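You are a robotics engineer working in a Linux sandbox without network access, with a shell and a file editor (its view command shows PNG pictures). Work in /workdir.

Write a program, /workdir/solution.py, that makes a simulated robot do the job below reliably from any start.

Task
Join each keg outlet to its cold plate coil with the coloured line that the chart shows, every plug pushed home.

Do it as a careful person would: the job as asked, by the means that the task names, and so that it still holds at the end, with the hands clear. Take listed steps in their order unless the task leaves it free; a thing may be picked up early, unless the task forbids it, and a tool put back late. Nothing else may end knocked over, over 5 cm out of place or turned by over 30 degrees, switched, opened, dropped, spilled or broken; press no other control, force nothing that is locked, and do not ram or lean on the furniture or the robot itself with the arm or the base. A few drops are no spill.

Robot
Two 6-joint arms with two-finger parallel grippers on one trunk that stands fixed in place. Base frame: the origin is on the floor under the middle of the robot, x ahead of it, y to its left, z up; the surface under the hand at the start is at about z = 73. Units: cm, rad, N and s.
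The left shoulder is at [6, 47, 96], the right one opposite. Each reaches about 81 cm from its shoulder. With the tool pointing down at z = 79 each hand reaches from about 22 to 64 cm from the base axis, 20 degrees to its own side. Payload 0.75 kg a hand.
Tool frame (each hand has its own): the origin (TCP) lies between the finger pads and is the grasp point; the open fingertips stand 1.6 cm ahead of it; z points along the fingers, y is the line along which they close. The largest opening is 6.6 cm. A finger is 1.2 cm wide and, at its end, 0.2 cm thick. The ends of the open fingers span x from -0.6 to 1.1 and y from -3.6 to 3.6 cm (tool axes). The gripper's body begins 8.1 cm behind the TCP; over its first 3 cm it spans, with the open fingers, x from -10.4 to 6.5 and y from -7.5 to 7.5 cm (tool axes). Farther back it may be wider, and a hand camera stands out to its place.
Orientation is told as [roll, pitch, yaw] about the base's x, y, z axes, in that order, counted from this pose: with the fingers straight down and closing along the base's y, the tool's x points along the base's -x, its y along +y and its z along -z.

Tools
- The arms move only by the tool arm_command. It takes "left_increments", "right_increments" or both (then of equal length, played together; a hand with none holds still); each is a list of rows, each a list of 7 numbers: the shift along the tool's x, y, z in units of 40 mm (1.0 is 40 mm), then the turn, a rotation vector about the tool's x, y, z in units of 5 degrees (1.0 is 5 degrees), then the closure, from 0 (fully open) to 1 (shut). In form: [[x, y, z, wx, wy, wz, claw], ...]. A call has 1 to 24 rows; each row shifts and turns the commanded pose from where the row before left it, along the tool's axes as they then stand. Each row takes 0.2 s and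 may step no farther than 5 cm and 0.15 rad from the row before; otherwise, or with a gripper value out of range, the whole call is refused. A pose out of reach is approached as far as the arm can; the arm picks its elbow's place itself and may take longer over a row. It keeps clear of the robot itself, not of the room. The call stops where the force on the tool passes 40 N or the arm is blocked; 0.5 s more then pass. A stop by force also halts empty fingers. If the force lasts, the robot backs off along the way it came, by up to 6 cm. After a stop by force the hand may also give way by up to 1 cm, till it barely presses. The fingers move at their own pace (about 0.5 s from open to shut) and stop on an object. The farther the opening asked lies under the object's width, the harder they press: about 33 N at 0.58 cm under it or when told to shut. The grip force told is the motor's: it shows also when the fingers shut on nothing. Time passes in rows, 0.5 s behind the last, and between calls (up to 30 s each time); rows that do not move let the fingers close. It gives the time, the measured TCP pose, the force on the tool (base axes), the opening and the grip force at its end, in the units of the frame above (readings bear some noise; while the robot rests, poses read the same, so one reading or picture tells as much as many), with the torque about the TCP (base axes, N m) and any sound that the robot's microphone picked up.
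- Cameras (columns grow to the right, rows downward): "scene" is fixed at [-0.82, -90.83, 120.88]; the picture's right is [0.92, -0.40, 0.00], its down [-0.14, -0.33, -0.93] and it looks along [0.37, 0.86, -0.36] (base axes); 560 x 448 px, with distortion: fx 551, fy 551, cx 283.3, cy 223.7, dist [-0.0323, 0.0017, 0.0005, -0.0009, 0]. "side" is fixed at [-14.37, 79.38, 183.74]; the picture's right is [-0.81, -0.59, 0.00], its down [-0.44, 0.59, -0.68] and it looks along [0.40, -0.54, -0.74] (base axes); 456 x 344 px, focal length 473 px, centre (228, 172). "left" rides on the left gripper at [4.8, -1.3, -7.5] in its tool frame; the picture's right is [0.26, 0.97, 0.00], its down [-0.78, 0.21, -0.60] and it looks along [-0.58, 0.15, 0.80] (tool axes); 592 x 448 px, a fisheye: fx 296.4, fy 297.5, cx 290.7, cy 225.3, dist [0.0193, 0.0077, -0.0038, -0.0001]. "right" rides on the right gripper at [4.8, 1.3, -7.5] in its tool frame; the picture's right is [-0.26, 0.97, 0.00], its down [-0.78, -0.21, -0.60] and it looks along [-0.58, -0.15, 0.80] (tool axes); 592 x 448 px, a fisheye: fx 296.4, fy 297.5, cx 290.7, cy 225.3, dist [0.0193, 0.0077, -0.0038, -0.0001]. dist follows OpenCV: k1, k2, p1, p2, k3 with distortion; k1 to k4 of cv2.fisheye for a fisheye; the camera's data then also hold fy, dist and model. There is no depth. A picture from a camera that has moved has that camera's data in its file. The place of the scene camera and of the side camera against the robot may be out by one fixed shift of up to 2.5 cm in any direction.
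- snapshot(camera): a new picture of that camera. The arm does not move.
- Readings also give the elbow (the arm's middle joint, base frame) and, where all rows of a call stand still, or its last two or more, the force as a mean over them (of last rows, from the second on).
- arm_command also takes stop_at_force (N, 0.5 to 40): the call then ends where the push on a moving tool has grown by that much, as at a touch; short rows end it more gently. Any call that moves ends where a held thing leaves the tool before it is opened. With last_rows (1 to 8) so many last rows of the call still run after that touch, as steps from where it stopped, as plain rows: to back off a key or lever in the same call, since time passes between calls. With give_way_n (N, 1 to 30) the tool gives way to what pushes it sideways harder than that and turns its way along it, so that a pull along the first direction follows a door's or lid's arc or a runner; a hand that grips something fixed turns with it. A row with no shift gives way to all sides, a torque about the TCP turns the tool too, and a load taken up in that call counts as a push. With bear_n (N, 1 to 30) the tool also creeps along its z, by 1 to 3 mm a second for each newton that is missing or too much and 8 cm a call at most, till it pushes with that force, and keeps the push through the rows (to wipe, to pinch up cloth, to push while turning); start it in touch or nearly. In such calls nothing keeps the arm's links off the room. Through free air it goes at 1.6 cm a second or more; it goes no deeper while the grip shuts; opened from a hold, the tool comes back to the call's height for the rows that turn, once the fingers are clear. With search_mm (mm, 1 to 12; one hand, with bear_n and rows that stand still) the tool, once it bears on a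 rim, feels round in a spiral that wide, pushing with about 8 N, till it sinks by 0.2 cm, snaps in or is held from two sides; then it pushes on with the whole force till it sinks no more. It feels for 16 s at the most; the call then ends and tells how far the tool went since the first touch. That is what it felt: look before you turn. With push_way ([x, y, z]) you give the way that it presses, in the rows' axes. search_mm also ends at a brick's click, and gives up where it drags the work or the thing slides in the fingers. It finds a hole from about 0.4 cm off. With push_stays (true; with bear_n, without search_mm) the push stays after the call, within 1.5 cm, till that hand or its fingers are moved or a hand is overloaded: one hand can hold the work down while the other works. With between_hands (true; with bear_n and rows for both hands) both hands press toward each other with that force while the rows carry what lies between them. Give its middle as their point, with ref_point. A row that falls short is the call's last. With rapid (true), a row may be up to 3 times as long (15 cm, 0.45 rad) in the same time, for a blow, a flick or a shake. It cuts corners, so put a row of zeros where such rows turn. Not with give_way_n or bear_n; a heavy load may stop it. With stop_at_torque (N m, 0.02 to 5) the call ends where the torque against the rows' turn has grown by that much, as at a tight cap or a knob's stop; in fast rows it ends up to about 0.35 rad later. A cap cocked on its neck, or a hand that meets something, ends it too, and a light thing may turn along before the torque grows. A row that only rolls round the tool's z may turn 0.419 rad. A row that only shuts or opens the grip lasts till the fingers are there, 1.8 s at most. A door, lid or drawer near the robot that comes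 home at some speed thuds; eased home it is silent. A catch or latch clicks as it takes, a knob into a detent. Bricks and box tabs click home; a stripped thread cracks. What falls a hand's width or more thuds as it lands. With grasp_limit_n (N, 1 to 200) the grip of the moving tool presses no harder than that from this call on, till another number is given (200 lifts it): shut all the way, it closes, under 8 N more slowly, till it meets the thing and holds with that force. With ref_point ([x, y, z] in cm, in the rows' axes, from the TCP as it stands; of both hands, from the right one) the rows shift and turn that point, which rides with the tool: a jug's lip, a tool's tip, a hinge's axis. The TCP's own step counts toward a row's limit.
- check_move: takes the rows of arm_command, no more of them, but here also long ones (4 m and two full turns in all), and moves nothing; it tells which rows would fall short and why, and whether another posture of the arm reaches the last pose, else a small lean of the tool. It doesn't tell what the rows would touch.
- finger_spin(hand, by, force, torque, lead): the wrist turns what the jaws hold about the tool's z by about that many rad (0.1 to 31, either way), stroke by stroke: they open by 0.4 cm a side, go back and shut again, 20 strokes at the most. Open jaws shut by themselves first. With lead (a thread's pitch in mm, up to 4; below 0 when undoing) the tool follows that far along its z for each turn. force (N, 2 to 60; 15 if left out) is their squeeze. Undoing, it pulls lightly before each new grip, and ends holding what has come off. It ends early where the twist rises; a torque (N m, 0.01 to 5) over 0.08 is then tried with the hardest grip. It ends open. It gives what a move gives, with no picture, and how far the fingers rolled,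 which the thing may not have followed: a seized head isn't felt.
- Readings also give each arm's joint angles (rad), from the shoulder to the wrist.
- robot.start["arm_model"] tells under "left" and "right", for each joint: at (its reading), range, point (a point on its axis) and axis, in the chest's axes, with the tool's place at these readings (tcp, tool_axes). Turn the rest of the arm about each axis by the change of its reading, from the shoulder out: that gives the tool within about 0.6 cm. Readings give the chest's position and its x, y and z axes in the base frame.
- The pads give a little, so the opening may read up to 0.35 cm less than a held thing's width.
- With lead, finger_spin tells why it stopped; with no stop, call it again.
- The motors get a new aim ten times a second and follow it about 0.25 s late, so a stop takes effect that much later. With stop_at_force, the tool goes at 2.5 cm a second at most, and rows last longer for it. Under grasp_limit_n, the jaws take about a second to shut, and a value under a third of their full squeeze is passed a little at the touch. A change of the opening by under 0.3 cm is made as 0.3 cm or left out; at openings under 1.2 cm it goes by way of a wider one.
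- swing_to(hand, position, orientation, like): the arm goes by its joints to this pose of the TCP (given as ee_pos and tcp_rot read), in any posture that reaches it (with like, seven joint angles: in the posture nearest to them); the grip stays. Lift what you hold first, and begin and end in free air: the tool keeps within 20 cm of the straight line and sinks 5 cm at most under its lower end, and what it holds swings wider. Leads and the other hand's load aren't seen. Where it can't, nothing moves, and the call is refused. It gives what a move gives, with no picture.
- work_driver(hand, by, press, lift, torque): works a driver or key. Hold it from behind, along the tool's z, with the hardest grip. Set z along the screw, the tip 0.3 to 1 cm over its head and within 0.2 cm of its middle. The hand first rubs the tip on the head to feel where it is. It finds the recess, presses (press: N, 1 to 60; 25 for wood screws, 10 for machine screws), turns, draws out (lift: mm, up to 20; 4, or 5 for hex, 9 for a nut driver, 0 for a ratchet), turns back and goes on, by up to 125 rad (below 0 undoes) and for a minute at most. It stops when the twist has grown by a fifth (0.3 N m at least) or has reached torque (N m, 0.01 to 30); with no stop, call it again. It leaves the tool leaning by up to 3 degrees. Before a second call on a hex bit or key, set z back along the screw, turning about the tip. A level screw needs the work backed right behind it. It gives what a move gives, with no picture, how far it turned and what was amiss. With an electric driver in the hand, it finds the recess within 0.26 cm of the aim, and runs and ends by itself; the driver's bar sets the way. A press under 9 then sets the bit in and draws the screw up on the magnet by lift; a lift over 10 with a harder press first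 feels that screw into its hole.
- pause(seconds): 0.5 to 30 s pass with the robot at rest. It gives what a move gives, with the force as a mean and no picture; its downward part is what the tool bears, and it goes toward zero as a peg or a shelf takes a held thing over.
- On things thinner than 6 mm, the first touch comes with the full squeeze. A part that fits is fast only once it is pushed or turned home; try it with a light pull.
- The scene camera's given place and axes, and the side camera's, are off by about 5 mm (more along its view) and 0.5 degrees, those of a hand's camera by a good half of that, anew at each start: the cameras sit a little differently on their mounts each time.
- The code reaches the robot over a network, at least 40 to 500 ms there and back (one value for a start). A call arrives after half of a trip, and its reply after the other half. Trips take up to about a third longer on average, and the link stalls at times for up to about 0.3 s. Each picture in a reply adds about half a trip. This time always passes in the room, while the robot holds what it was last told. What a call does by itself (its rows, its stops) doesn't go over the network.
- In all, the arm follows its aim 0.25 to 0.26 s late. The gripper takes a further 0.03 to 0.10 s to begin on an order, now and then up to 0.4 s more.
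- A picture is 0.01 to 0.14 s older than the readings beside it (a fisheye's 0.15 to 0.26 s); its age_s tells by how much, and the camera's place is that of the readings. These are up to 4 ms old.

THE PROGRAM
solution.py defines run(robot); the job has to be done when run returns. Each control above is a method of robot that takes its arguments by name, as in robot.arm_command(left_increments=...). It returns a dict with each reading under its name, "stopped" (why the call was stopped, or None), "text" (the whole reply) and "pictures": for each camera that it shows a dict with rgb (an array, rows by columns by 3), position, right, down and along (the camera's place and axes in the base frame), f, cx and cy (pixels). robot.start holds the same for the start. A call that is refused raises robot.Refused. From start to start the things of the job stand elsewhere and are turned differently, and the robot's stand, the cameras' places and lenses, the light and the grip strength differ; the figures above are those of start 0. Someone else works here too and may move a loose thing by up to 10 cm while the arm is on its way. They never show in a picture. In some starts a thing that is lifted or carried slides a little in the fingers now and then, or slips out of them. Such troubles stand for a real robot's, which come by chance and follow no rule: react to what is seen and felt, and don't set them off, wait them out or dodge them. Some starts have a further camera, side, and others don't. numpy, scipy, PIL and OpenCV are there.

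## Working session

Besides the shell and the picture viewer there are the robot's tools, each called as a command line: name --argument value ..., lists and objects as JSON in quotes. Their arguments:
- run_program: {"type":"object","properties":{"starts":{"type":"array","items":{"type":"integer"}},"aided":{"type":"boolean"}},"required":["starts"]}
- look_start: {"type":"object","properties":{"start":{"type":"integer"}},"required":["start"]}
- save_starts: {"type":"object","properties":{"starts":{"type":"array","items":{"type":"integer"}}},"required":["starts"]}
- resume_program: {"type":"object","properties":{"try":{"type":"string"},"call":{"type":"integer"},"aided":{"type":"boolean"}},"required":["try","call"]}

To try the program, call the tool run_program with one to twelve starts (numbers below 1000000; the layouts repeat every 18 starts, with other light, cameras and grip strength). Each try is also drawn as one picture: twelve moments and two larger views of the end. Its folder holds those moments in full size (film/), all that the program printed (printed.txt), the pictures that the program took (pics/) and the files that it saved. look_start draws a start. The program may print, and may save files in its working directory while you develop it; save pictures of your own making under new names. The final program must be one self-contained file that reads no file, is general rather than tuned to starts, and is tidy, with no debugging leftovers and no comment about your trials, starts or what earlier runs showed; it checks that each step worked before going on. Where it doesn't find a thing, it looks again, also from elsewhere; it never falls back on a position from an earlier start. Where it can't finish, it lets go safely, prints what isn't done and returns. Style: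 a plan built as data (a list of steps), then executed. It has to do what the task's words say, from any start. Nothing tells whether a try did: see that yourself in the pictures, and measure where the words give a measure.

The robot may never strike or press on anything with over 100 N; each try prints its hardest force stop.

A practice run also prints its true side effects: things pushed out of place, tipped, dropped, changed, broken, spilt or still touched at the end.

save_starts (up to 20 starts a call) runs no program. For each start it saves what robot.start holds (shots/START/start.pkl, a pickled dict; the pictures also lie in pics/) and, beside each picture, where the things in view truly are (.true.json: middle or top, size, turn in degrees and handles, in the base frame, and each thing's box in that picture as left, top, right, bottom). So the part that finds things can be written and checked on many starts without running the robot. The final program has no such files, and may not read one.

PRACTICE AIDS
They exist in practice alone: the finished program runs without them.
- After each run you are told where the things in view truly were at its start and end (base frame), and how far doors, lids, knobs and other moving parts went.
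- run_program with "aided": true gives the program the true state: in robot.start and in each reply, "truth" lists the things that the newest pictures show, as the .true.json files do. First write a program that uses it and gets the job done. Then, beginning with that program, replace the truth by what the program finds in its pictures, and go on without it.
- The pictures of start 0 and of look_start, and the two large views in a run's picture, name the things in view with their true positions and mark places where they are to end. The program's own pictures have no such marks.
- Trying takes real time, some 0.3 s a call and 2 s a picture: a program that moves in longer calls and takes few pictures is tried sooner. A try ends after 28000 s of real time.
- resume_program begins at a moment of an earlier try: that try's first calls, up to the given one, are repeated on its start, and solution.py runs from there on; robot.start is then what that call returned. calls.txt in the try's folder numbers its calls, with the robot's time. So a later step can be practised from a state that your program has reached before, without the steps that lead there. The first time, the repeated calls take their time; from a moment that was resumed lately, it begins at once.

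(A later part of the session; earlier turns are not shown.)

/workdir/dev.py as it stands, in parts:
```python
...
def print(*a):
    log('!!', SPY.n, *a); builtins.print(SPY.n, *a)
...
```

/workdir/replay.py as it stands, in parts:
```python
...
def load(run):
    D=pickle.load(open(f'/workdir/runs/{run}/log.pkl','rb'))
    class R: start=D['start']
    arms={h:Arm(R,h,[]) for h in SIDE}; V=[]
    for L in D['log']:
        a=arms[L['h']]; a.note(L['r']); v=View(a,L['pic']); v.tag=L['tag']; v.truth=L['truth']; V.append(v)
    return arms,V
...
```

run_program --starts '[18,21,22,23,24,26,35,37,38,43,45,46]' --aided true

```text
start 18: the program ran to its end; ended at 1080 s after 589 calls; force stops 0; side effects: none; picture: runs/023_start18/film.png
truly, at the start (base frame, cm): green beer line middle [34.9, -8.5, 73.4]; green line plug middle [40.8, 21.1, 73.8], turned -23.0 degrees; green line plug middle [34.3, -38.8, 73.8], turned 180.0 degrees; orange beer line middle [30.6, 2.2, 73.5]; orange line plug middle [34.3, 32.3, 73.8], turned 178.0 degrees; orange line plug middle [22.9, -27.1, 73.8], turned -21.0 degrees; black beer line middle [48.7, 3.4, 73.4]; black line plug middle [54.9, 33.1, 73.8], turned 173.0 degrees; black line plug middle [44.2, -26.5, 73.8], turned 174.0 degrees; yellow beer line middle [29.8, -6.3, 73.4]; yellow line plug middle [29.8, 24.0, 73.9], turned -158.0 degrees; yellow line plug middle [31.9, -36.5, 73.9], turned -27.0 degrees; blue beer line middle [51.0, -13.6, 73.5]; blue line plug middle [45.0, 15.5, 73.8], turned -143.0 degrees; blue line plug middle [51.2, -43.9, 73.8], turned -1.0 degrees
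truly, at the end (base frame, cm): green beer line middle [38.7, 2.1, 75.1]; green line plug middle [52.4, 19.5, 77.5], turned 79.0 degrees; green line plug middle [52.4, -14.5, 77.5], turned 115.0 degrees; orange beer line middle [37.4, 1.7, 75.3]; orange line plug middle [52.4, 14.5, 77.5], turned 90.0 degrees; orange line plug middle [52.4, -9.5, 77.5], turned 92.0 degrees; black beer line middle [39.0, -8.4, 75.1]; black line plug middle [52.4, 9.5, 77.5], turned -19.0 degrees; black line plug middle [52.4, -24.5, 77.5], turned 93.0 degrees; yellow beer line middle [37.4, -6.5, 75.8]; yellow line plug middle [52.4, 4.5, 77.5], turned 90.0 degrees; yellow line plug middle [52.4, -19.5, 77.5], turned 89.0 degrees; blue beer line middle [38.4, -12.7, 75.1]; blue line plug middle [52.3, -0.5, 77.5], turned -91.0 degrees; blue line plug middle [52.4, -29.5, 77.5], turned -90.0 degrees
589 All ten plugs are home.
done 10 tries [2, 1, 2, 2, 1, 1, 2, 2, 1, 1] cpu 46

start 21: the program ran to its end; ended at 961 s after 555 calls; force stops 0; side effects: none; picture: runs/023_start21/film.png
truly, at the start (base frame, cm): green beer line middle [34.6, -8.4, 73.5]; green line plug middle [35.7, 21.8, 73.8], turned -1.0 degrees; green line plug middle [33.6, -38.7, 73.8], turned 179.0 degrees; orange beer line middle [26.4, -3.8, 73.4]; orange line plug middle [26.8, 26.6, 73.8], turned 179.0 degrees; orange line plug middle [26.0, -34.2, 73.8], turned 0.0 degrees; black beer line middle [35.0, 4.8, 73.7]; black line plug middle [33.0, 35.1, 73.8], turned -178.0 degrees; black line plug middle [39.0, -25.2, 73.8], turned 12.0 degrees; yellow beer line middle [30.8, -8.8, 73.4]; yellow line plug middle [31.3, 21.6, 73.8], turned 179.0 degrees; yellow line plug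 middle [30.3, -39.2, 73.8], turned -1.0 degrees; blue beer line middle [42.5, -7.8, 73.4]; blue line plug middle [46.1, 22.4, 73.8], turned 173.0 degrees; blue line plug middle [38.9, -38.0, 73.8], turned 173.0 degrees
truly, at the end (base frame, cm): green beer line middle [39.1, 0.7, 75.4]; green line plug middle [52.4, 19.5, 77.5], turned 91.0 degrees; green line plug middle [52.4, -14.5, 77.5], turned 94.0 degrees; orange beer line middle [37.4, 1.7, 75.5]; orange line plug middle [52.4, 14.5, 77.5], turned -93.0 degrees; orange line plug middle [52.4, -9.5, 77.5], turned -91.0 degrees; black beer line middle [39.0, -6.1, 75.1]; black line plug middle [52.4, 9.5, 77.5], turned 90.0 degrees; black line plug middle [52.4, -24.5, 77.5], turned 90.0 degrees; yellow beer line middle [37.4, -8.0, 75.3]; yellow line plug middle [52.4, 4.5, 77.5], turned -81.0 degrees; yellow line plug middle [52.4, -19.5, 77.5], turned -84.0 degrees; blue beer line middle [38.2, -14.9, 75.3]; blue line plug middle [52.4, -0.5, 77.5], turned -89.0 degrees; blue line plug middle [52.4, -29.5, 77.5], turned 92.0 degrees
555 All ten plugs are home.
done 10 tries [2, 2, 1, 1, 1, 1, 1, 1, 2, 2] cpu 41

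start 22: the program ran to its end; ended at 1040 s after 610 calls; force stops 0; side effects: none; picture: runs/023_start22/film.png
truly, at the start (base frame, cm): green beer line middle [34.9, -7.6, 73.4]; green line plug middle [35.2, 22.8, 73.8], turned -120.0 degrees; green line plug middle [35.2, -38.0, 73.8], turned 180.0 degrees; orange beer line middle [32.4, 2.0, 73.6]; orange line plug middle [38.0, 31.9, 73.9], turned -31.0 degrees; orange line plug middle [26.6, -27.9, 73.8], turned 170.0 degrees; black beer line middle [47.5, -1.6, 73.4]; black line plug middle [48.8, 28.8, 73.8], turned -3.0 degrees; black line plug middle [46.1, -32.0, 73.8], turned 177.0 degrees; yellow beer line middle [28.9, 0.0, 73.4]; yellow line plug middle [28.3, 30.3, 73.8], turned 155.0 degrees; yellow line plug middle [31.0, -30.4, 73.8], turned 1.0 degrees; blue beer line middle [41.1, -4.0, 73.4]; blue line plug middle [40.4, 26.4, 73.8], turned -178.0 degrees; blue line plug middle [41.8, -34.4, 73.8], turned -179.0 degrees
truly, at the end (base frame, cm): green beer line middle [38.7, 2.6, 75.6]; green line plug middle [52.4, 19.5, 77.5], turned -91.0 degrees; green line plug middle [52.4, -14.5, 77.5], turned -90.0 degrees; orange beer line middle [37.4, 2.8, 75.6]; orange line plug middle [52.4, 14.5, 77.5], turned -93.0 degrees; orange line plug middle [52.4, -9.5, 77.5], turned -88.0 degrees; black beer line middle [38.8, -8.1, 75.0]; black line plug middle [52.4, 9.5, 77.5], turned 64.0 degrees; black line plug middle [52.4, -24.5, 77.5], turned 93.0 degrees; yellow beer line middle [37.3, -7.5, 75.5]; yellow line plug middle [52.4, 4.5, 77.5], turned -86.0 degrees; yellow line plug middle [52.4, -19.5, 77.5], turned -101.0 degrees; blue beer line middle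 [38.1, -15.2, 75.1]; blue line plug middle [52.4, -0.5, 77.5], turned -89.0 degrees; blue line plug middle [52.4, -29.5, 77.5], turned -95.0 degrees
384 Trouble with the green line: something lies under the fingers.
610 All ten plugs are home.
done 10 tries [2, 2, 1, 1, 2, 4, 1, 1, 1, 1] cpu 45

start 23: the program ran to its end; ended at 1136 s after 574 calls; force stops 0; side effects: none; picture: runs/023_start23/film.png
truly, at the start (base frame, cm): green beer line middle [35.7, -7.2, 73.4]; green line plug middle [35.8, 23.2, 73.8], turned 0.0 degrees; green line plug middle [35.6, -37.6, 73.8], turned 180.0 degrees; orange beer line middle [24.6, -3.9, 73.4]; orange line plug middle [25.3, 26.5, 73.8], turned 178.0 degrees; orange line plug middle [23.9, -34.2, 73.8], turned -1.0 degrees; black beer line middle [47.9, -1.8, 73.6]; black line plug middle [49.4, 28.3, 73.8], turned 0.0 degrees; black line plug middle [51.6, -31.1, 73.8], turned -160.0 degrees; yellow beer line middle [28.7, 6.9, 73.4]; yellow line plug middle [29.5, 37.3, 73.8], turned 178.0 degrees; yellow line plug middle [28.0, -23.5, 73.8], turned -1.0 degrees; blue beer line middle [47.2, -9.9, 73.8]; blue line plug middle [51.9, 20.0, 73.8], turned 167.0 degrees; blue line plug middle [47.9, -40.0, 73.8], turned 8.0 degrees
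truly, at the end (base frame, cm): green beer line middle [38.7, 2.1, 75.1]; green line plug middle [52.4, 19.5, 77.5], turned -89.0 degrees; green line plug middle [52.4, -14.5, 77.5], turned 99.0 degrees; orange beer line middle [37.3, 2.4, 75.3]; orange line plug middle [52.4, 14.5, 77.5], turned -88.0 degrees; orange line plug middle [52.4, -9.5, 77.4], turned -98.0 degrees; black beer line middle [44.4, -11.2, 75.1]; black line plug middle [52.4, 9.5, 77.5], turned 91.0 degrees; black line plug middle [52.4, -24.5, 77.5], turned 90.0 degrees; yellow beer line middle [37.4, -7.9, 75.2]; yellow line plug middle [52.4, 4.5, 77.5], turned -91.0 degrees; yellow line plug middle [52.4, -19.5, 77.5], turned 130.0 degrees; blue beer line middle [40.7, -16.4, 75.0]; blue line plug middle [52.4, -0.5, 77.5], turned -90.0 degrees; blue line plug middle [52.4, -29.5, 77.5], turned -90.0 degrees
574 All ten plugs are home.
done 10 tries [1, 1, 1, 2, 2, 1, 1, 1, 2, 2] cpu 44

start 24: the program ran to its end; ended at 1190 s after 569 calls; force stops 0; side effects: none; picture: runs/023_start24/film.png
truly, at the start (base frame, cm): green beer line middle [32.4, 0.1, 73.4]; green line plug middle [30.8, 30.4, 73.8], turned 8.0 degrees; green line plug middle [37.0, -29.8, 73.8], turned -170.0 degrees; orange beer line middle [31.5, -19.8, 73.4]; orange line plug middle [25.2, 9.9, 73.8], turned 178.0 degrees; orange line plug middle [38.1, -49.5, 73.8], turned 10.0 degrees; black beer line middle [49.5, -18.8, 73.4]; black line plug middle [47.8, 11.6, 73.8], turned 3.0 degrees; black line plug middle [51.2, -49.1, 73.8], turned -177.0 degrees; yellow beer line middle [32.8, -8.0, 73.6]; yellow line plug middle [35.5, 22.1, 73.8], turned -178.0 degrees; yellow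 line plug middle [30.4, -38.1, 73.8], turned 0.0 degrees; blue beer line middle [41.7, -7.5, 73.4]; blue line plug middle [41.8, 22.9, 73.8], turned -180.0 degrees; blue line plug middle [41.7, -37.9, 73.8], turned 180.0 degrees
truly, at the end (base frame, cm): green beer line middle [39.1, -4.4, 75.3]; green line plug middle [52.4, 14.5, 77.5], turned 85.0 degrees; green line plug middle [52.4, -19.5, 77.5], turned 99.0 degrees; orange beer line middle [37.3, -2.7, 75.5]; orange line plug middle [52.4, 9.5, 77.5], turned -90.0 degrees; orange line plug middle [52.4, -14.5, 77.5], turned -90.0 degrees; black beer line middle [38.9, -12.7, 74.9]; black line plug middle [52.4, 4.5, 77.5], turned 79.0 degrees; black line plug middle [52.4, -29.5, 77.5], turned 121.0 degrees; yellow beer line middle [37.8, -9.5, 75.3]; yellow line plug middle [52.4, -0.5, 77.5], turned -88.0 degrees; yellow line plug middle [52.4, -24.5, 77.5], turned 91.0 degrees; blue beer line middle [37.9, -20.3, 75.2]; blue line plug middle [52.4, -5.5, 77.5], turned 86.0 degrees; blue line plug middle [52.4, -34.5, 77.5], turned 91.0 degrees
335 Trouble with the green line: something lies under the fingers.
569 All ten plugs are home.
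done 10 tries [1, 1, 2, 1, 1, 2, 1, 1, 2, 2] cpu 48

start 26: the program ran to its end; ended at 1254 s after 651 calls; force stops 0; side effects: none; picture: runs/023_start26/film.png
truly, at the start (base frame, cm): green beer line middle [32.1, 4.7, 73.4]; green line plug middle [30.0, 34.8, 73.8], turned -169.0 degrees; green line plug middle [32.9, -25.4, 73.8], turned -172.0 degrees; orange beer line middle [23.4, -6.8, 73.4]; orange line plug middle [24.0, 23.6, 73.8], turned 175.0 degrees; orange line plug middle [23.1, -37.2, 73.8], turned 0.0 degrees; black beer line middle [48.6, -9.4, 73.4]; black line plug middle [47.9, 21.0, 73.8], turned 1.0 degrees; black line plug middle [49.4, -39.8, 73.8], turned -179.0 degrees; yellow beer line middle [36.3, -14.4, 73.5]; yellow line plug middle [25.6, 13.2, 73.8], turned -132.0 degrees; yellow line plug middle [37.5, -44.2, 73.8], turned -8.0 degrees; blue beer line middle [43.8, 5.3, 73.4]; blue line plug middle [41.4, 35.6, 73.8], turned -175.0 degrees; blue line plug middle [46.2, -25.0, 73.8], turned -176.0 degrees
truly, at the end (base frame, cm): green beer line middle [38.7, 2.3, 75.3]; green line plug middle [52.4, 19.5, 77.5], turned 84.0 degrees; green line plug middle [52.4, -14.5, 77.5], turned -92.0 degrees; orange beer line middle [37.4, 2.4, 75.3]; orange line plug middle [52.4, 14.5, 77.5], turned 89.0 degrees; orange line plug middle [52.4, -9.5, 77.5], turned 91.0 degrees; black beer line middle [39.7, -9.3, 75.7]; black line plug middle [52.4, 9.5, 77.4], turned 85.0 degrees; black line plug middle [52.3, -24.5, 77.4], turned 95.0 degrees; yellow beer line middle [37.4, -8.1, 75.3]; yellow line plug middle [52.4, 4.5, 77.5], turned 100.0 degrees; yellow line plug middle [52.4, -19.5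, 77.5], turned 91.0 degrees; blue beer line middle [37.9, -15.8, 75.2]; blue line plug middle [52.4, -0.5, 77.5], turned -89.0 degrees; blue line plug middle [52.4, -29.5, 77.5], turned -91.0 degrees
135 Trouble with the blue line: the line has caught on something.
153 Trouble with the blue line: there is no room for the fingers.
651 All ten plugs are home.
done 10 tries [1, 1, 1, 3, 2, 2, 1, 2, 2, 2] cpu 52

start 35: the program ran to its end; ended at 1111 s after 577 calls; force stops 0; side effects: none; picture: runs/023_start35/film.png
truly, at the start (base frame, cm): green beer line middle [44.0, -13.8, 73.4]; green line plug middle [47.8, 16.4, 73.8], turned -7.0 degrees; green line plug middle [40.2, -44.0, 73.8], turned 173.0 degrees; orange beer line middle [26.5, -10.9, 73.5]; orange line plug middle [25.4, 19.2, 73.8], turned 10.0 degrees; orange line plug middle [26.7, -41.1, 73.8], turned -173.0 degrees; black beer line middle [50.5, 0.3, 73.4]; black line plug middle [51.0, 30.7, 73.8], turned -1.0 degrees; black line plug middle [50.0, -30.1, 73.8], turned 179.0 degrees; yellow beer line middle [28.1, 4.2, 73.5]; yellow line plug middle [26.2, 34.5, 73.8], turned 8.0 degrees; yellow line plug middle [30.3, -25.9, 73.8], turned -169.0 degrees; blue beer line middle [34.8, 4.9, 73.4]; blue line plug middle [33.1, 35.3, 73.8], turned -176.0 degrees; blue line plug middle [36.5, -25.4, 73.8], turned -177.0 degrees
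truly, at the end (base frame, cm): green beer line middle [38.8, 2.0, 75.0]; green line plug middle [52.4, 19.5, 77.5], turned 89.0 degrees; green line plug middle [52.4, -14.5, 77.5], turned 93.0 degrees; orange beer line middle [37.7, 0.5, 75.5]; orange line plug middle [52.4, 14.5, 77.5], turned 91.0 degrees; orange line plug middle [52.4, -9.5, 77.5], turned 91.0 degrees; black beer line middle [38.7, -7.8, 75.0]; black line plug middle [52.4, 9.5, 77.5], turned -93.0 degrees; black line plug middle [52.4, -24.5, 77.5], turned -95.0 degrees; yellow beer line middle [37.6, -5.6, 75.9]; yellow line plug middle [52.4, 4.5, 77.5], turned -90.0 degrees; yellow line plug middle [52.4, -19.5, 77.5], turned -90.0 degrees; blue beer line middle [37.9, -15.5, 75.2]; blue line plug middle [52.4, -0.5, 77.5], turned -88.0 degrees; blue line plug middle [52.4, -29.5, 77.5], turned -94.0 degrees
577 All ten plugs are home.
done 10 tries [2, 2, 1, 1, 1, 1, 1, 2, 2, 2] cpu 46

start 37: the program ran to its end; ended at 962 s after 541 calls; force stops 0; side effects: none; picture: runs/023_start37/film.png
truly, at the start (base frame, cm): green beer line middle [33.6, 7.1, 73.4]; green line plug middle [32.7, 37.5, 73.8], turned 2.0 degrees; green line plug middle [34.4, -23.3, 73.8], turned -179.0 degrees; orange beer line middle [26.2, 3.8, 73.4]; orange line plug middle [26.3, 34.2, 73.8], turned 180.0 degrees; orange line plug middle [26.1, -26.6, 73.8], turned 0.0 degrees; black beer line middle [51.4, -14.8, 73.4]; black line plug middle [49.7, 15.5, 73.8], turned 3.0 degrees; black line plug middle [53.2, -45.2, 73.8], turned -177.0 degrees; yellow beer line middle [29.3, -8.3, 73.4]; yellow line plug middle [30.5, 22.1, 73.8], turned -178.0 degrees; yellow line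 plug middle [26.8, -38.5, 73.8], turned -3.0 degrees; blue beer line middle [42.5, -5.2, 73.4]; blue line plug middle [37.1, 24.7, 73.8], turned -169.0 degrees; blue line plug middle [48.0, -35.1, 73.8], turned -170.0 degrees
truly, at the end (base frame, cm): green beer line middle [38.7, 2.2, 75.4]; green line plug middle [52.4, 19.5, 77.5], turned -84.0 degrees; green line plug middle [52.4, -14.5, 77.5], turned -93.0 degrees; orange beer line middle [37.4, 2.2, 75.3]; orange line plug middle [52.4, 14.5, 77.5], turned -86.0 degrees; orange line plug middle [52.4, -9.5, 77.5], turned 92.0 degrees; black beer line middle [38.7, -7.8, 75.0]; black line plug middle [52.4, 9.5, 77.5], turned -90.0 degrees; black line plug middle [52.3, -24.5, 77.5], turned -89.0 degrees; yellow beer line middle [37.3, -7.8, 75.2]; yellow line plug middle [52.4, 4.5, 77.5], turned -90.0 degrees; yellow line plug middle [52.4, -19.5, 77.5], turned 92.0 degrees; blue beer line middle [37.9, -15.6, 75.2]; blue line plug middle [52.4, -0.5, 77.5], turned -87.0 degrees; blue line plug middle [52.4, -29.5, 77.5], turned 88.0 degrees
541 All ten plugs are home.
done 10 tries [2, 2, 1, 1, 1, 1, 1, 1, 1, 2] cpu 41

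start 38: the program ran to its end; ended at 1235 s after 624 calls; force stops 0; side effects: none; picture: runs/023_start38/film.png
truly, at the start (base frame, cm): green beer line middle [46.6, -20.6, 73.4]; green line plug middle [50.1, 9.4, 73.8], turned 0.0 degrees; green line plug middle [41.7, -50.5, 73.8], turned 174.0 degrees; orange beer line middle [25.4, -6.5, 73.4]; orange line plug middle [26.2, 24.0, 73.8], turned 178.0 degrees; orange line plug middle [24.7, -36.8, 73.8], turned -1.0 degrees; black beer line middle [45.6, -17.9, 73.7]; black line plug middle [43.8, 12.4, 73.8], turned -178.0 degrees; black line plug middle [49.4, -48.1, 73.9], turned 5.0 degrees; yellow beer line middle [30.1, -4.6, 73.4]; yellow line plug middle [30.8, 25.8, 73.8], turned 178.0 degrees; yellow line plug middle [29.4, -35.0, 73.8], turned -1.0 degrees; blue beer line middle [36.7, -13.0, 73.4]; blue line plug middle [37.6, 17.4, 73.8], turned 179.0 degrees; blue line plug middle [35.9, -43.3, 73.8], turned 178.0 degrees
truly, at the end (base frame, cm): green beer line middle [39.0, -3.4, 75.1]; green line plug middle [52.4, 14.5, 77.5], turned -84.0 degrees; green line plug middle [52.4, -19.5, 77.5], turned -96.0 degrees; orange beer line middle [37.4, -3.5, 75.3]; orange line plug middle [52.4, 9.5, 77.5], turned 86.0 degrees; orange line plug middle [52.4, -14.5, 77.5], turned -92.0 degrees; black beer line middle [38.9, -12.5, 75.3]; black line plug middle [52.4, 4.5, 77.5], turned 91.0 degrees; black line plug middle [52.4, -29.5, 77.5], turned 89.0 degrees; yellow beer line middle [37.3, -12.8, 75.3]; yellow line plug middle [52.4, -0.5, 77.5], turned -88.0 degrees; yellow line plug middle [52.4, -24.5, 77.5], turned 95.0 degrees; blue beer line middle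 [37.9, -20.6, 75.2]; blue line plug middle [52.4, -5.5, 77.5], turned -88.0 degrees; blue line plug middle [52.4, -34.5, 77.5], turned -91.0 degrees
624 All ten plugs are home.
done 10 tries [3, 2, 2, 2, 2, 1, 1, 1, 1, 1] cpu 49

start 43: the program ran to its end; ended at 1428 s after 716 calls; force stops 0; side effects: none; picture: runs/023_start43/film.png
truly, at the start (base frame, cm): green beer line middle [34.2, 12.6, 73.4]; green line plug middle [34.3, 42.7, 73.8], turned -173.0 degrees; green line plug middle [32.2, -17.5, 73.8], turned 180.0 degrees; orange beer line middle [25.2, 3.2, 73.4]; orange line plug middle [23.8, 33.6, 73.8], turned -178.0 degrees; orange line plug middle [26.6, -27.1, 73.8], turned 3.0 degrees; black beer line middle [48.8, 14.5, 73.5]; black line plug middle [46.3, 44.8, 73.8], turned -176.0 degrees; black line plug middle [51.3, -15.8, 73.8], turned 3.0 degrees; yellow beer line middle [36.5, -6.2, 73.5]; yellow line plug middle [26.7, 21.9, 73.8], turned 28.0 degrees; yellow line plug middle [37.9, -36.2, 73.8], turned 174.0 degrees; blue beer line middle [48.8, 2.5, 73.6]; blue line plug middle [45.8, 32.6, 73.8], turned 6.0 degrees; blue line plug middle [51.0, -27.8, 73.8], turned -175.0 degrees; line chart middle [77.6, 28.7, 86.3], turned -90.0 degrees
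truly, at the end (base frame, cm): green beer line middle [38.6, 12.2, 75.3]; green line plug middle [52.4, 29.5, 77.5], turned 88.0 degrees; green line plug middle [52.4, -4.5, 77.5], turned 97.0 degrees; orange beer line middle [37.3, 12.3, 75.3]; orange line plug middle [52.4, 24.5, 77.5], turned -90.0 degrees; orange line plug middle [52.4, 0.5, 77.5], turned -92.0 degrees; black beer line middle [38.6, 3.0, 75.3]; black line plug middle [52.4, 19.5, 77.5], turned -90.0 degrees; black line plug middle [52.4, -14.5, 77.5], turned -90.0 degrees; yellow beer line middle [37.4, 1.8, 75.2]; yellow line plug middle [52.4, 14.5, 77.5], turned -89.0 degrees; yellow line plug middle [52.4, -9.5, 77.5], turned 94.0 degrees; blue beer line middle [38.7, -5.5, 75.1]; blue line plug middle [52.4, 9.5, 77.5], turned 90.0 degrees; blue line plug middle [52.4, -19.5, 77.5], turned 108.0 degrees
46 Trouble with the black line: the fingers closed to 0.0 cm.
86 Trouble with the blue line: there is no room for the fingers.
424 Trouble with the green line: it slipped from the fingers.
716 All ten plugs are home.
done 10 tries [1, 3, 2, 2, 1, 1, 3, 3, 2, 2] cpu 56

start 45: the program ran to its end; ended at 923 s after 535 calls; force stops 0; side effects: none; picture: runs/023_start45/film.png
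truly, at the start (base frame, cm): green beer line middle [42.3, 2.5, 73.4]; green line plug middle [42.2, 32.2, 73.8], turned -169.0 degrees; green line plug middle [32.3, -25.5, 73.8], turned -34.0 degrees; orange beer line middle [26.8, -13.0, 73.4]; orange line plug middle [27.4, 17.4, 73.8], turned 179.0 degrees; orange line plug middle [26.2, -43.3, 73.8], turned -1.0 degrees; black beer line middle [48.5, -2.6, 73.4]; black line plug middle [47.8, 27.6, 73.8], turned 3.0 degrees; black line plug middle [46.9, -32.9, 73.8], turned 175.0 degrees; yellow beer line middle [32.9, -0.1, 73.4]; yellow line plug middle [35.9, 30.2, 73.8], turned 174.0 degrees; yellow line plug middle [30.0, -30.3, 73.8], turned -4.0 degrees; blue beer line middle [43.9, -8.8, 73.7]; blue line plug middle [37.8, 21.0, 73.9], turned 6.0 degrees; blue line plug middle [51.5, -38.2, 73.8], turned -163.0 degrees
truly, at the end (base frame, cm): green beer line middle [38.7, 2.3, 75.0]; green line plug middle [52.4, 19.5, 77.5], turned 90.0 degrees; green line plug middle [52.4, -14.5, 77.5], turned -90.0 degrees; orange beer line middle [37.4, 2.3, 75.3]; orange line plug middle [52.4, 14.5, 77.5], turned 86.0 degrees; orange line plug middle [52.4, -9.5, 77.5], turned 154.0 degrees; black beer line middle [38.7, -7.8, 75.4]; black line plug middle [52.4, 9.5, 77.5], turned 88.0 degrees; black line plug middle [52.4, -24.5, 77.5], turned 96.0 degrees; yellow beer line middle [37.4, -7.7, 75.3]; yellow line plug middle [52.4, 4.5, 77.5], turned -92.0 degrees; yellow line plug middle [52.4, -19.5, 77.5], turned 90.0 degrees; blue beer line middle [37.9, -14.5, 75.7]; blue line plug middle [52.4, -0.5, 77.5], turned 91.0 degrees; blue line plug middle [52.4, -29.5, 77.5], turned -88.0 degrees
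535 All ten plugs are home.
done 10 tries [1, 2, 1, 2, 1, 2, 1, 1, 1, 1] cpu 44

start 46: the program ran to its end; ended at 1083 s after 625 calls; force stops 0; side effects: none; picture: runs/023_start46/film.png
truly, at the start (base frame, cm): green beer line middle [38.5, -15.3, 73.4]; green line plug middle [35.6, 15.0, 73.8], turned 5.0 degrees; green line plug middle [42.2, -45.5, 73.8], turned -177.0 degrees; orange beer line middle [24.4, -2.2, 73.4]; orange line plug middle [24.7, 28.2, 73.8], turned 179.0 degrees; orange line plug middle [24.1, -32.6, 73.8], turned 0.0 degrees; black beer line middle [39.3, 4.9, 73.4]; black line plug middle [36.0, 35.2, 73.8], turned 9.0 degrees; black line plug middle [41.8, -25.4, 73.8], turned 17.0 degrees; yellow beer line middle [31.4, -14.3, 73.4]; yellow line plug middle [27.8, 15.9, 73.8], turned -174.0 degrees; yellow line plug middle [34.9, -44.5, 73.8], turned 7.0 degrees; blue beer line middle [47.8, -13.4, 73.4]; blue line plug middle [49.7, 17.0, 73.8], turned 177.0 degrees; blue line plug middle [45.9, -43.7, 73.8], turned 176.0 degrees
truly, at the end (base frame, cm): green beer line middle [38.7, 2.1, 75.2]; green line plug middle [52.4, 19.5, 77.5], turned -88.0 degrees; green line plug middle [52.4, -14.5, 77.5], turned -94.0 degrees; orange beer line middle [37.3, 2.2, 75.3]; orange line plug middle [52.4, 14.5, 77.5], turned -88.0 degrees; orange line plug middle [52.4, -9.5, 77.5], turned 98.0 degrees; black beer line middle [38.7, -7.8, 75.0]; black line plug middle [52.4, 9.5, 77.5], turned -85.0 degrees; black line plug middle [52.4, -24.5, 77.5], turned -94.0 degrees; yellow beer line middle [37.3, -7.7, 75.3]; yellow line plug middle [52.4, 4.5, 77.5], turned -88.0 degrees; yellow line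 plug middle [52.4, -19.5, 77.5], turned 110.0 degrees; blue beer line middle [38.0, -15.3, 75.2]; blue line plug middle [52.4, -0.5, 77.5], turned -89.0 degrees; blue line plug middle [52.4, -29.5, 77.5], turned 91.0 degrees
334 Trouble with the yellow line: it slipped from the fingers.
507 Trouble with the orange line: it slipped from the fingers.
625 All ten plugs are home.
done 10 tries [2, 1, 1, 1, 1, 1, 2, 2, 2, 3] cpu 41
```

```bash
cd /workdir; python st.py '023_*'; python ins.py '023_*' | grep -E 'start|FAIL|B|reseat|2[23]/[0-9-]+S?\*' | cut -c1-130
```

```text
18 |37 blali~ |61 blal blar |143 blul blur~ |183 blur blulxR |280 grer grel |358 orari~ |385 oralc~ |409 orar oral |489 yell yelr   
21 |40 blul blur~ |80 blul blur |162 blar blal |247 grel grer |329 yell yelr |410 oral orar~ |454 orar oral   
22 |37 blal blar~ |77 blar blal |159 blul blur |245 grel grer~ |287 oral orar |375 grer [384 something lies und] |396 grerc~ |421 grel grer |506 yell yelr   
23 |37 blari~ |61 blar blal THUD81 THUD81 |143 blul blur |225 grel grer~ |285 grel |335 yell yelr |421 orari~ |450 orali~ |478 oral orar   
24 |37 blal blar |118 bluli~ |149 blur |196 blur |243 yell yelr |326 grer [335 something lies und] |348 grer grel |434 oral orar~ |474 oral orar   
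26 |37 blar blal |121 blurc [135 the line has caugh] |149 [153 there is no room f] |163 yelli~ |189 blur blul |271 yellc~ |298 yelr yell |384 grerc~ |414 grel grer |499 orali~ |528 orari~ |555 oral orar   
35 |37 blari~ |61 blali~ |85 blal blar |164 grel grer |243 blul blur |335 yelrc~ |361 yell yelr |440 orar oral~ |480 oral orar F 470let:10  
37 |37 blali~ |61 blari~ |85 blal blar |163 blur blul |248 yell yelr |331 grel grer |415 orari~ |443 oral orar   
38 |37 greli~ |61 grer grel~ |100 grel grer |180 blal blar~ |220 blal blar |305 bluli~ |329 blur |376 blur |423 yell yelrxR |528 orar oral   
43 |37 blari [46 the fingers closed] |58 bluri~ |82 [86 there is no room f] |95 blul blur |183 blarc~ |207 blal blar |284 yell yelr |366 grer grel~ |407 grel grer SLIP424 SLIP424 [424 it slipped from th] |442 grel grer |532 orali~ |560 orar oralx~ |652 orar   
45 |37 bluri~ |61 blul blur |144 blari~ |168 blal blar |250 grerc~ |275 grel grer |355 yell yelr |438 oral orar   
46 |37 bluli~ |61 blur blul |150 blal blar |230 grel grer |313 yell yelr THUD334 SLIP334 THUD334 SLIP334 [334 it slipped from th] |353 yell yelrxR |461 orari~ |489 oral orar SLIP507 SLIP507 [507 it slipped from th] |526 oral orar   
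023_start18
   236 blu x-0.6 z1.2 l e10 17/10S 17/2 17/13 19/15 19/17 20/22B FAIL
  261 reseat l 19/13 19/14 20/16 22/14 23/1B* 
023_start21
   274 gre x-0.3 z1.3 l e19 19/13 20/15 23/12* 
   483 ora x-0.4 z1.4 r e13 19/10S 19/1 19/10 20/17 23/12* 
023_start22
   130 bla x-0.3 z1.2 l e18 19/13 20/18 23/14* 
   342 ora x-0.2 z1.1 r e17 19/12 19/14 23/12* 
   474 gre x-0.5 z1.0 r e18 19/13 20/16 23/13* 
023_start23
   197 blu x-0.6 z1.1 r e18 18/11 19/13 22/12* 
023_start24
   527 ora x-0.5 z1.2 r e18 19/13 20/16 23/15* 
023_start26
   216 blu x-0.5 z1.3 r e14 17/6 19/11 19/15 23/13* 
   325 yel x0.1 z1.1 r e19 19/13 20/14 20/18 22/12* 
   441 gre x-0.3 z1.1 l e17 18/10 19/14 23/13* 
023_start35
   270 blu x-0.4 z1.2 l e18 19/14 19/13 20/19 23/14* 
   413 yel x-0.4 z1.0 r e18 19/10 19/14 22/16* 
   506 ora x-0.4 z1.1 l e14 18/10S 18/-0 19/12 19/15 23/14* 
023_start37
   137 bla x-0.3 z1.1 r e18 19/11 19/14 22/14* 
   302 yel x-0.5 z1.1 r e18 20/15 20/16 22/11* 
023_start38
   394 blu x-0.5 z1.2 r e18 19/11 19/14 20/18 23/12* 
   451 yel x-0.8 z1.3 l e13 18/10S 18/0 18/15 19/16 19/18 19/23 19/3B FAIL
  477 reseat l 19/14 19/15 20/14 24/12* 
023_start43
   233 bla x-0.4 z1.1 l e14 17/8 19/11 20/15 23/13* 
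   588 ora x-0.5 z1.3 r e10 13/11S 13/2 FAIL
023_start45
   301 gre x-0.6 z1.2 l e19 19/13 19/14 23/11* 
   408 yel x-0.4 z1.0 r e18 19/11 19/13 23/14* 
023_start46
   380 yel x-0.0 z1.5 l e14 17/7 19/13 21/22 21/20 21/23 21/21 21/22 21/3B FAIL
  410 reseat l 21/10 23/11* 
```

```bash
cd /workdir; cat > t26.py <<'E'
import pickle,sys,glob,numpy as np
# history of seated plugs' x
for run in sorted(glob.glob('/workdir/runs/'+sys.argv[1])):
    H={}
    for L in pickle.load(open(run+'/views.pkl','rb'))['views']:
        for t in L['truth'] or []:
            c=t['centre']
            if t['name'].endswith('line plug') and c[0]>51.5 and abs(c[2]-77.5)<0.25:
                h=H.setdefault((t['name'][:3],round(c[1]*2)/2),[])
                if not h or h[-1][1]!=c[0]: h.append((L['n'],c[0]))
    print(run[-7:],{k:v for k,v in H.items() if any(x!=52.4 for _,x in v)})
E
python t26.py '023_*'
```

```text
start18 {('blu', -0.5): [(256, 51.9), (271, 52.3)]}
start21 {}
start22 {}
start23 {}
start24 {}
start26 {('bla', -24.5): [(84, 52.4), (143, 52.3)]}
start35 {}
start37 {('bla', -24.5): [(154, 52.3)]}
start38 {('yel', -0.5): [(472, 51.9), (491, 52.4)]}
start43 {}
start45 {}
start46 {('yel', 4.5): [(405, 52.1), (421, 52.4)]}
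```

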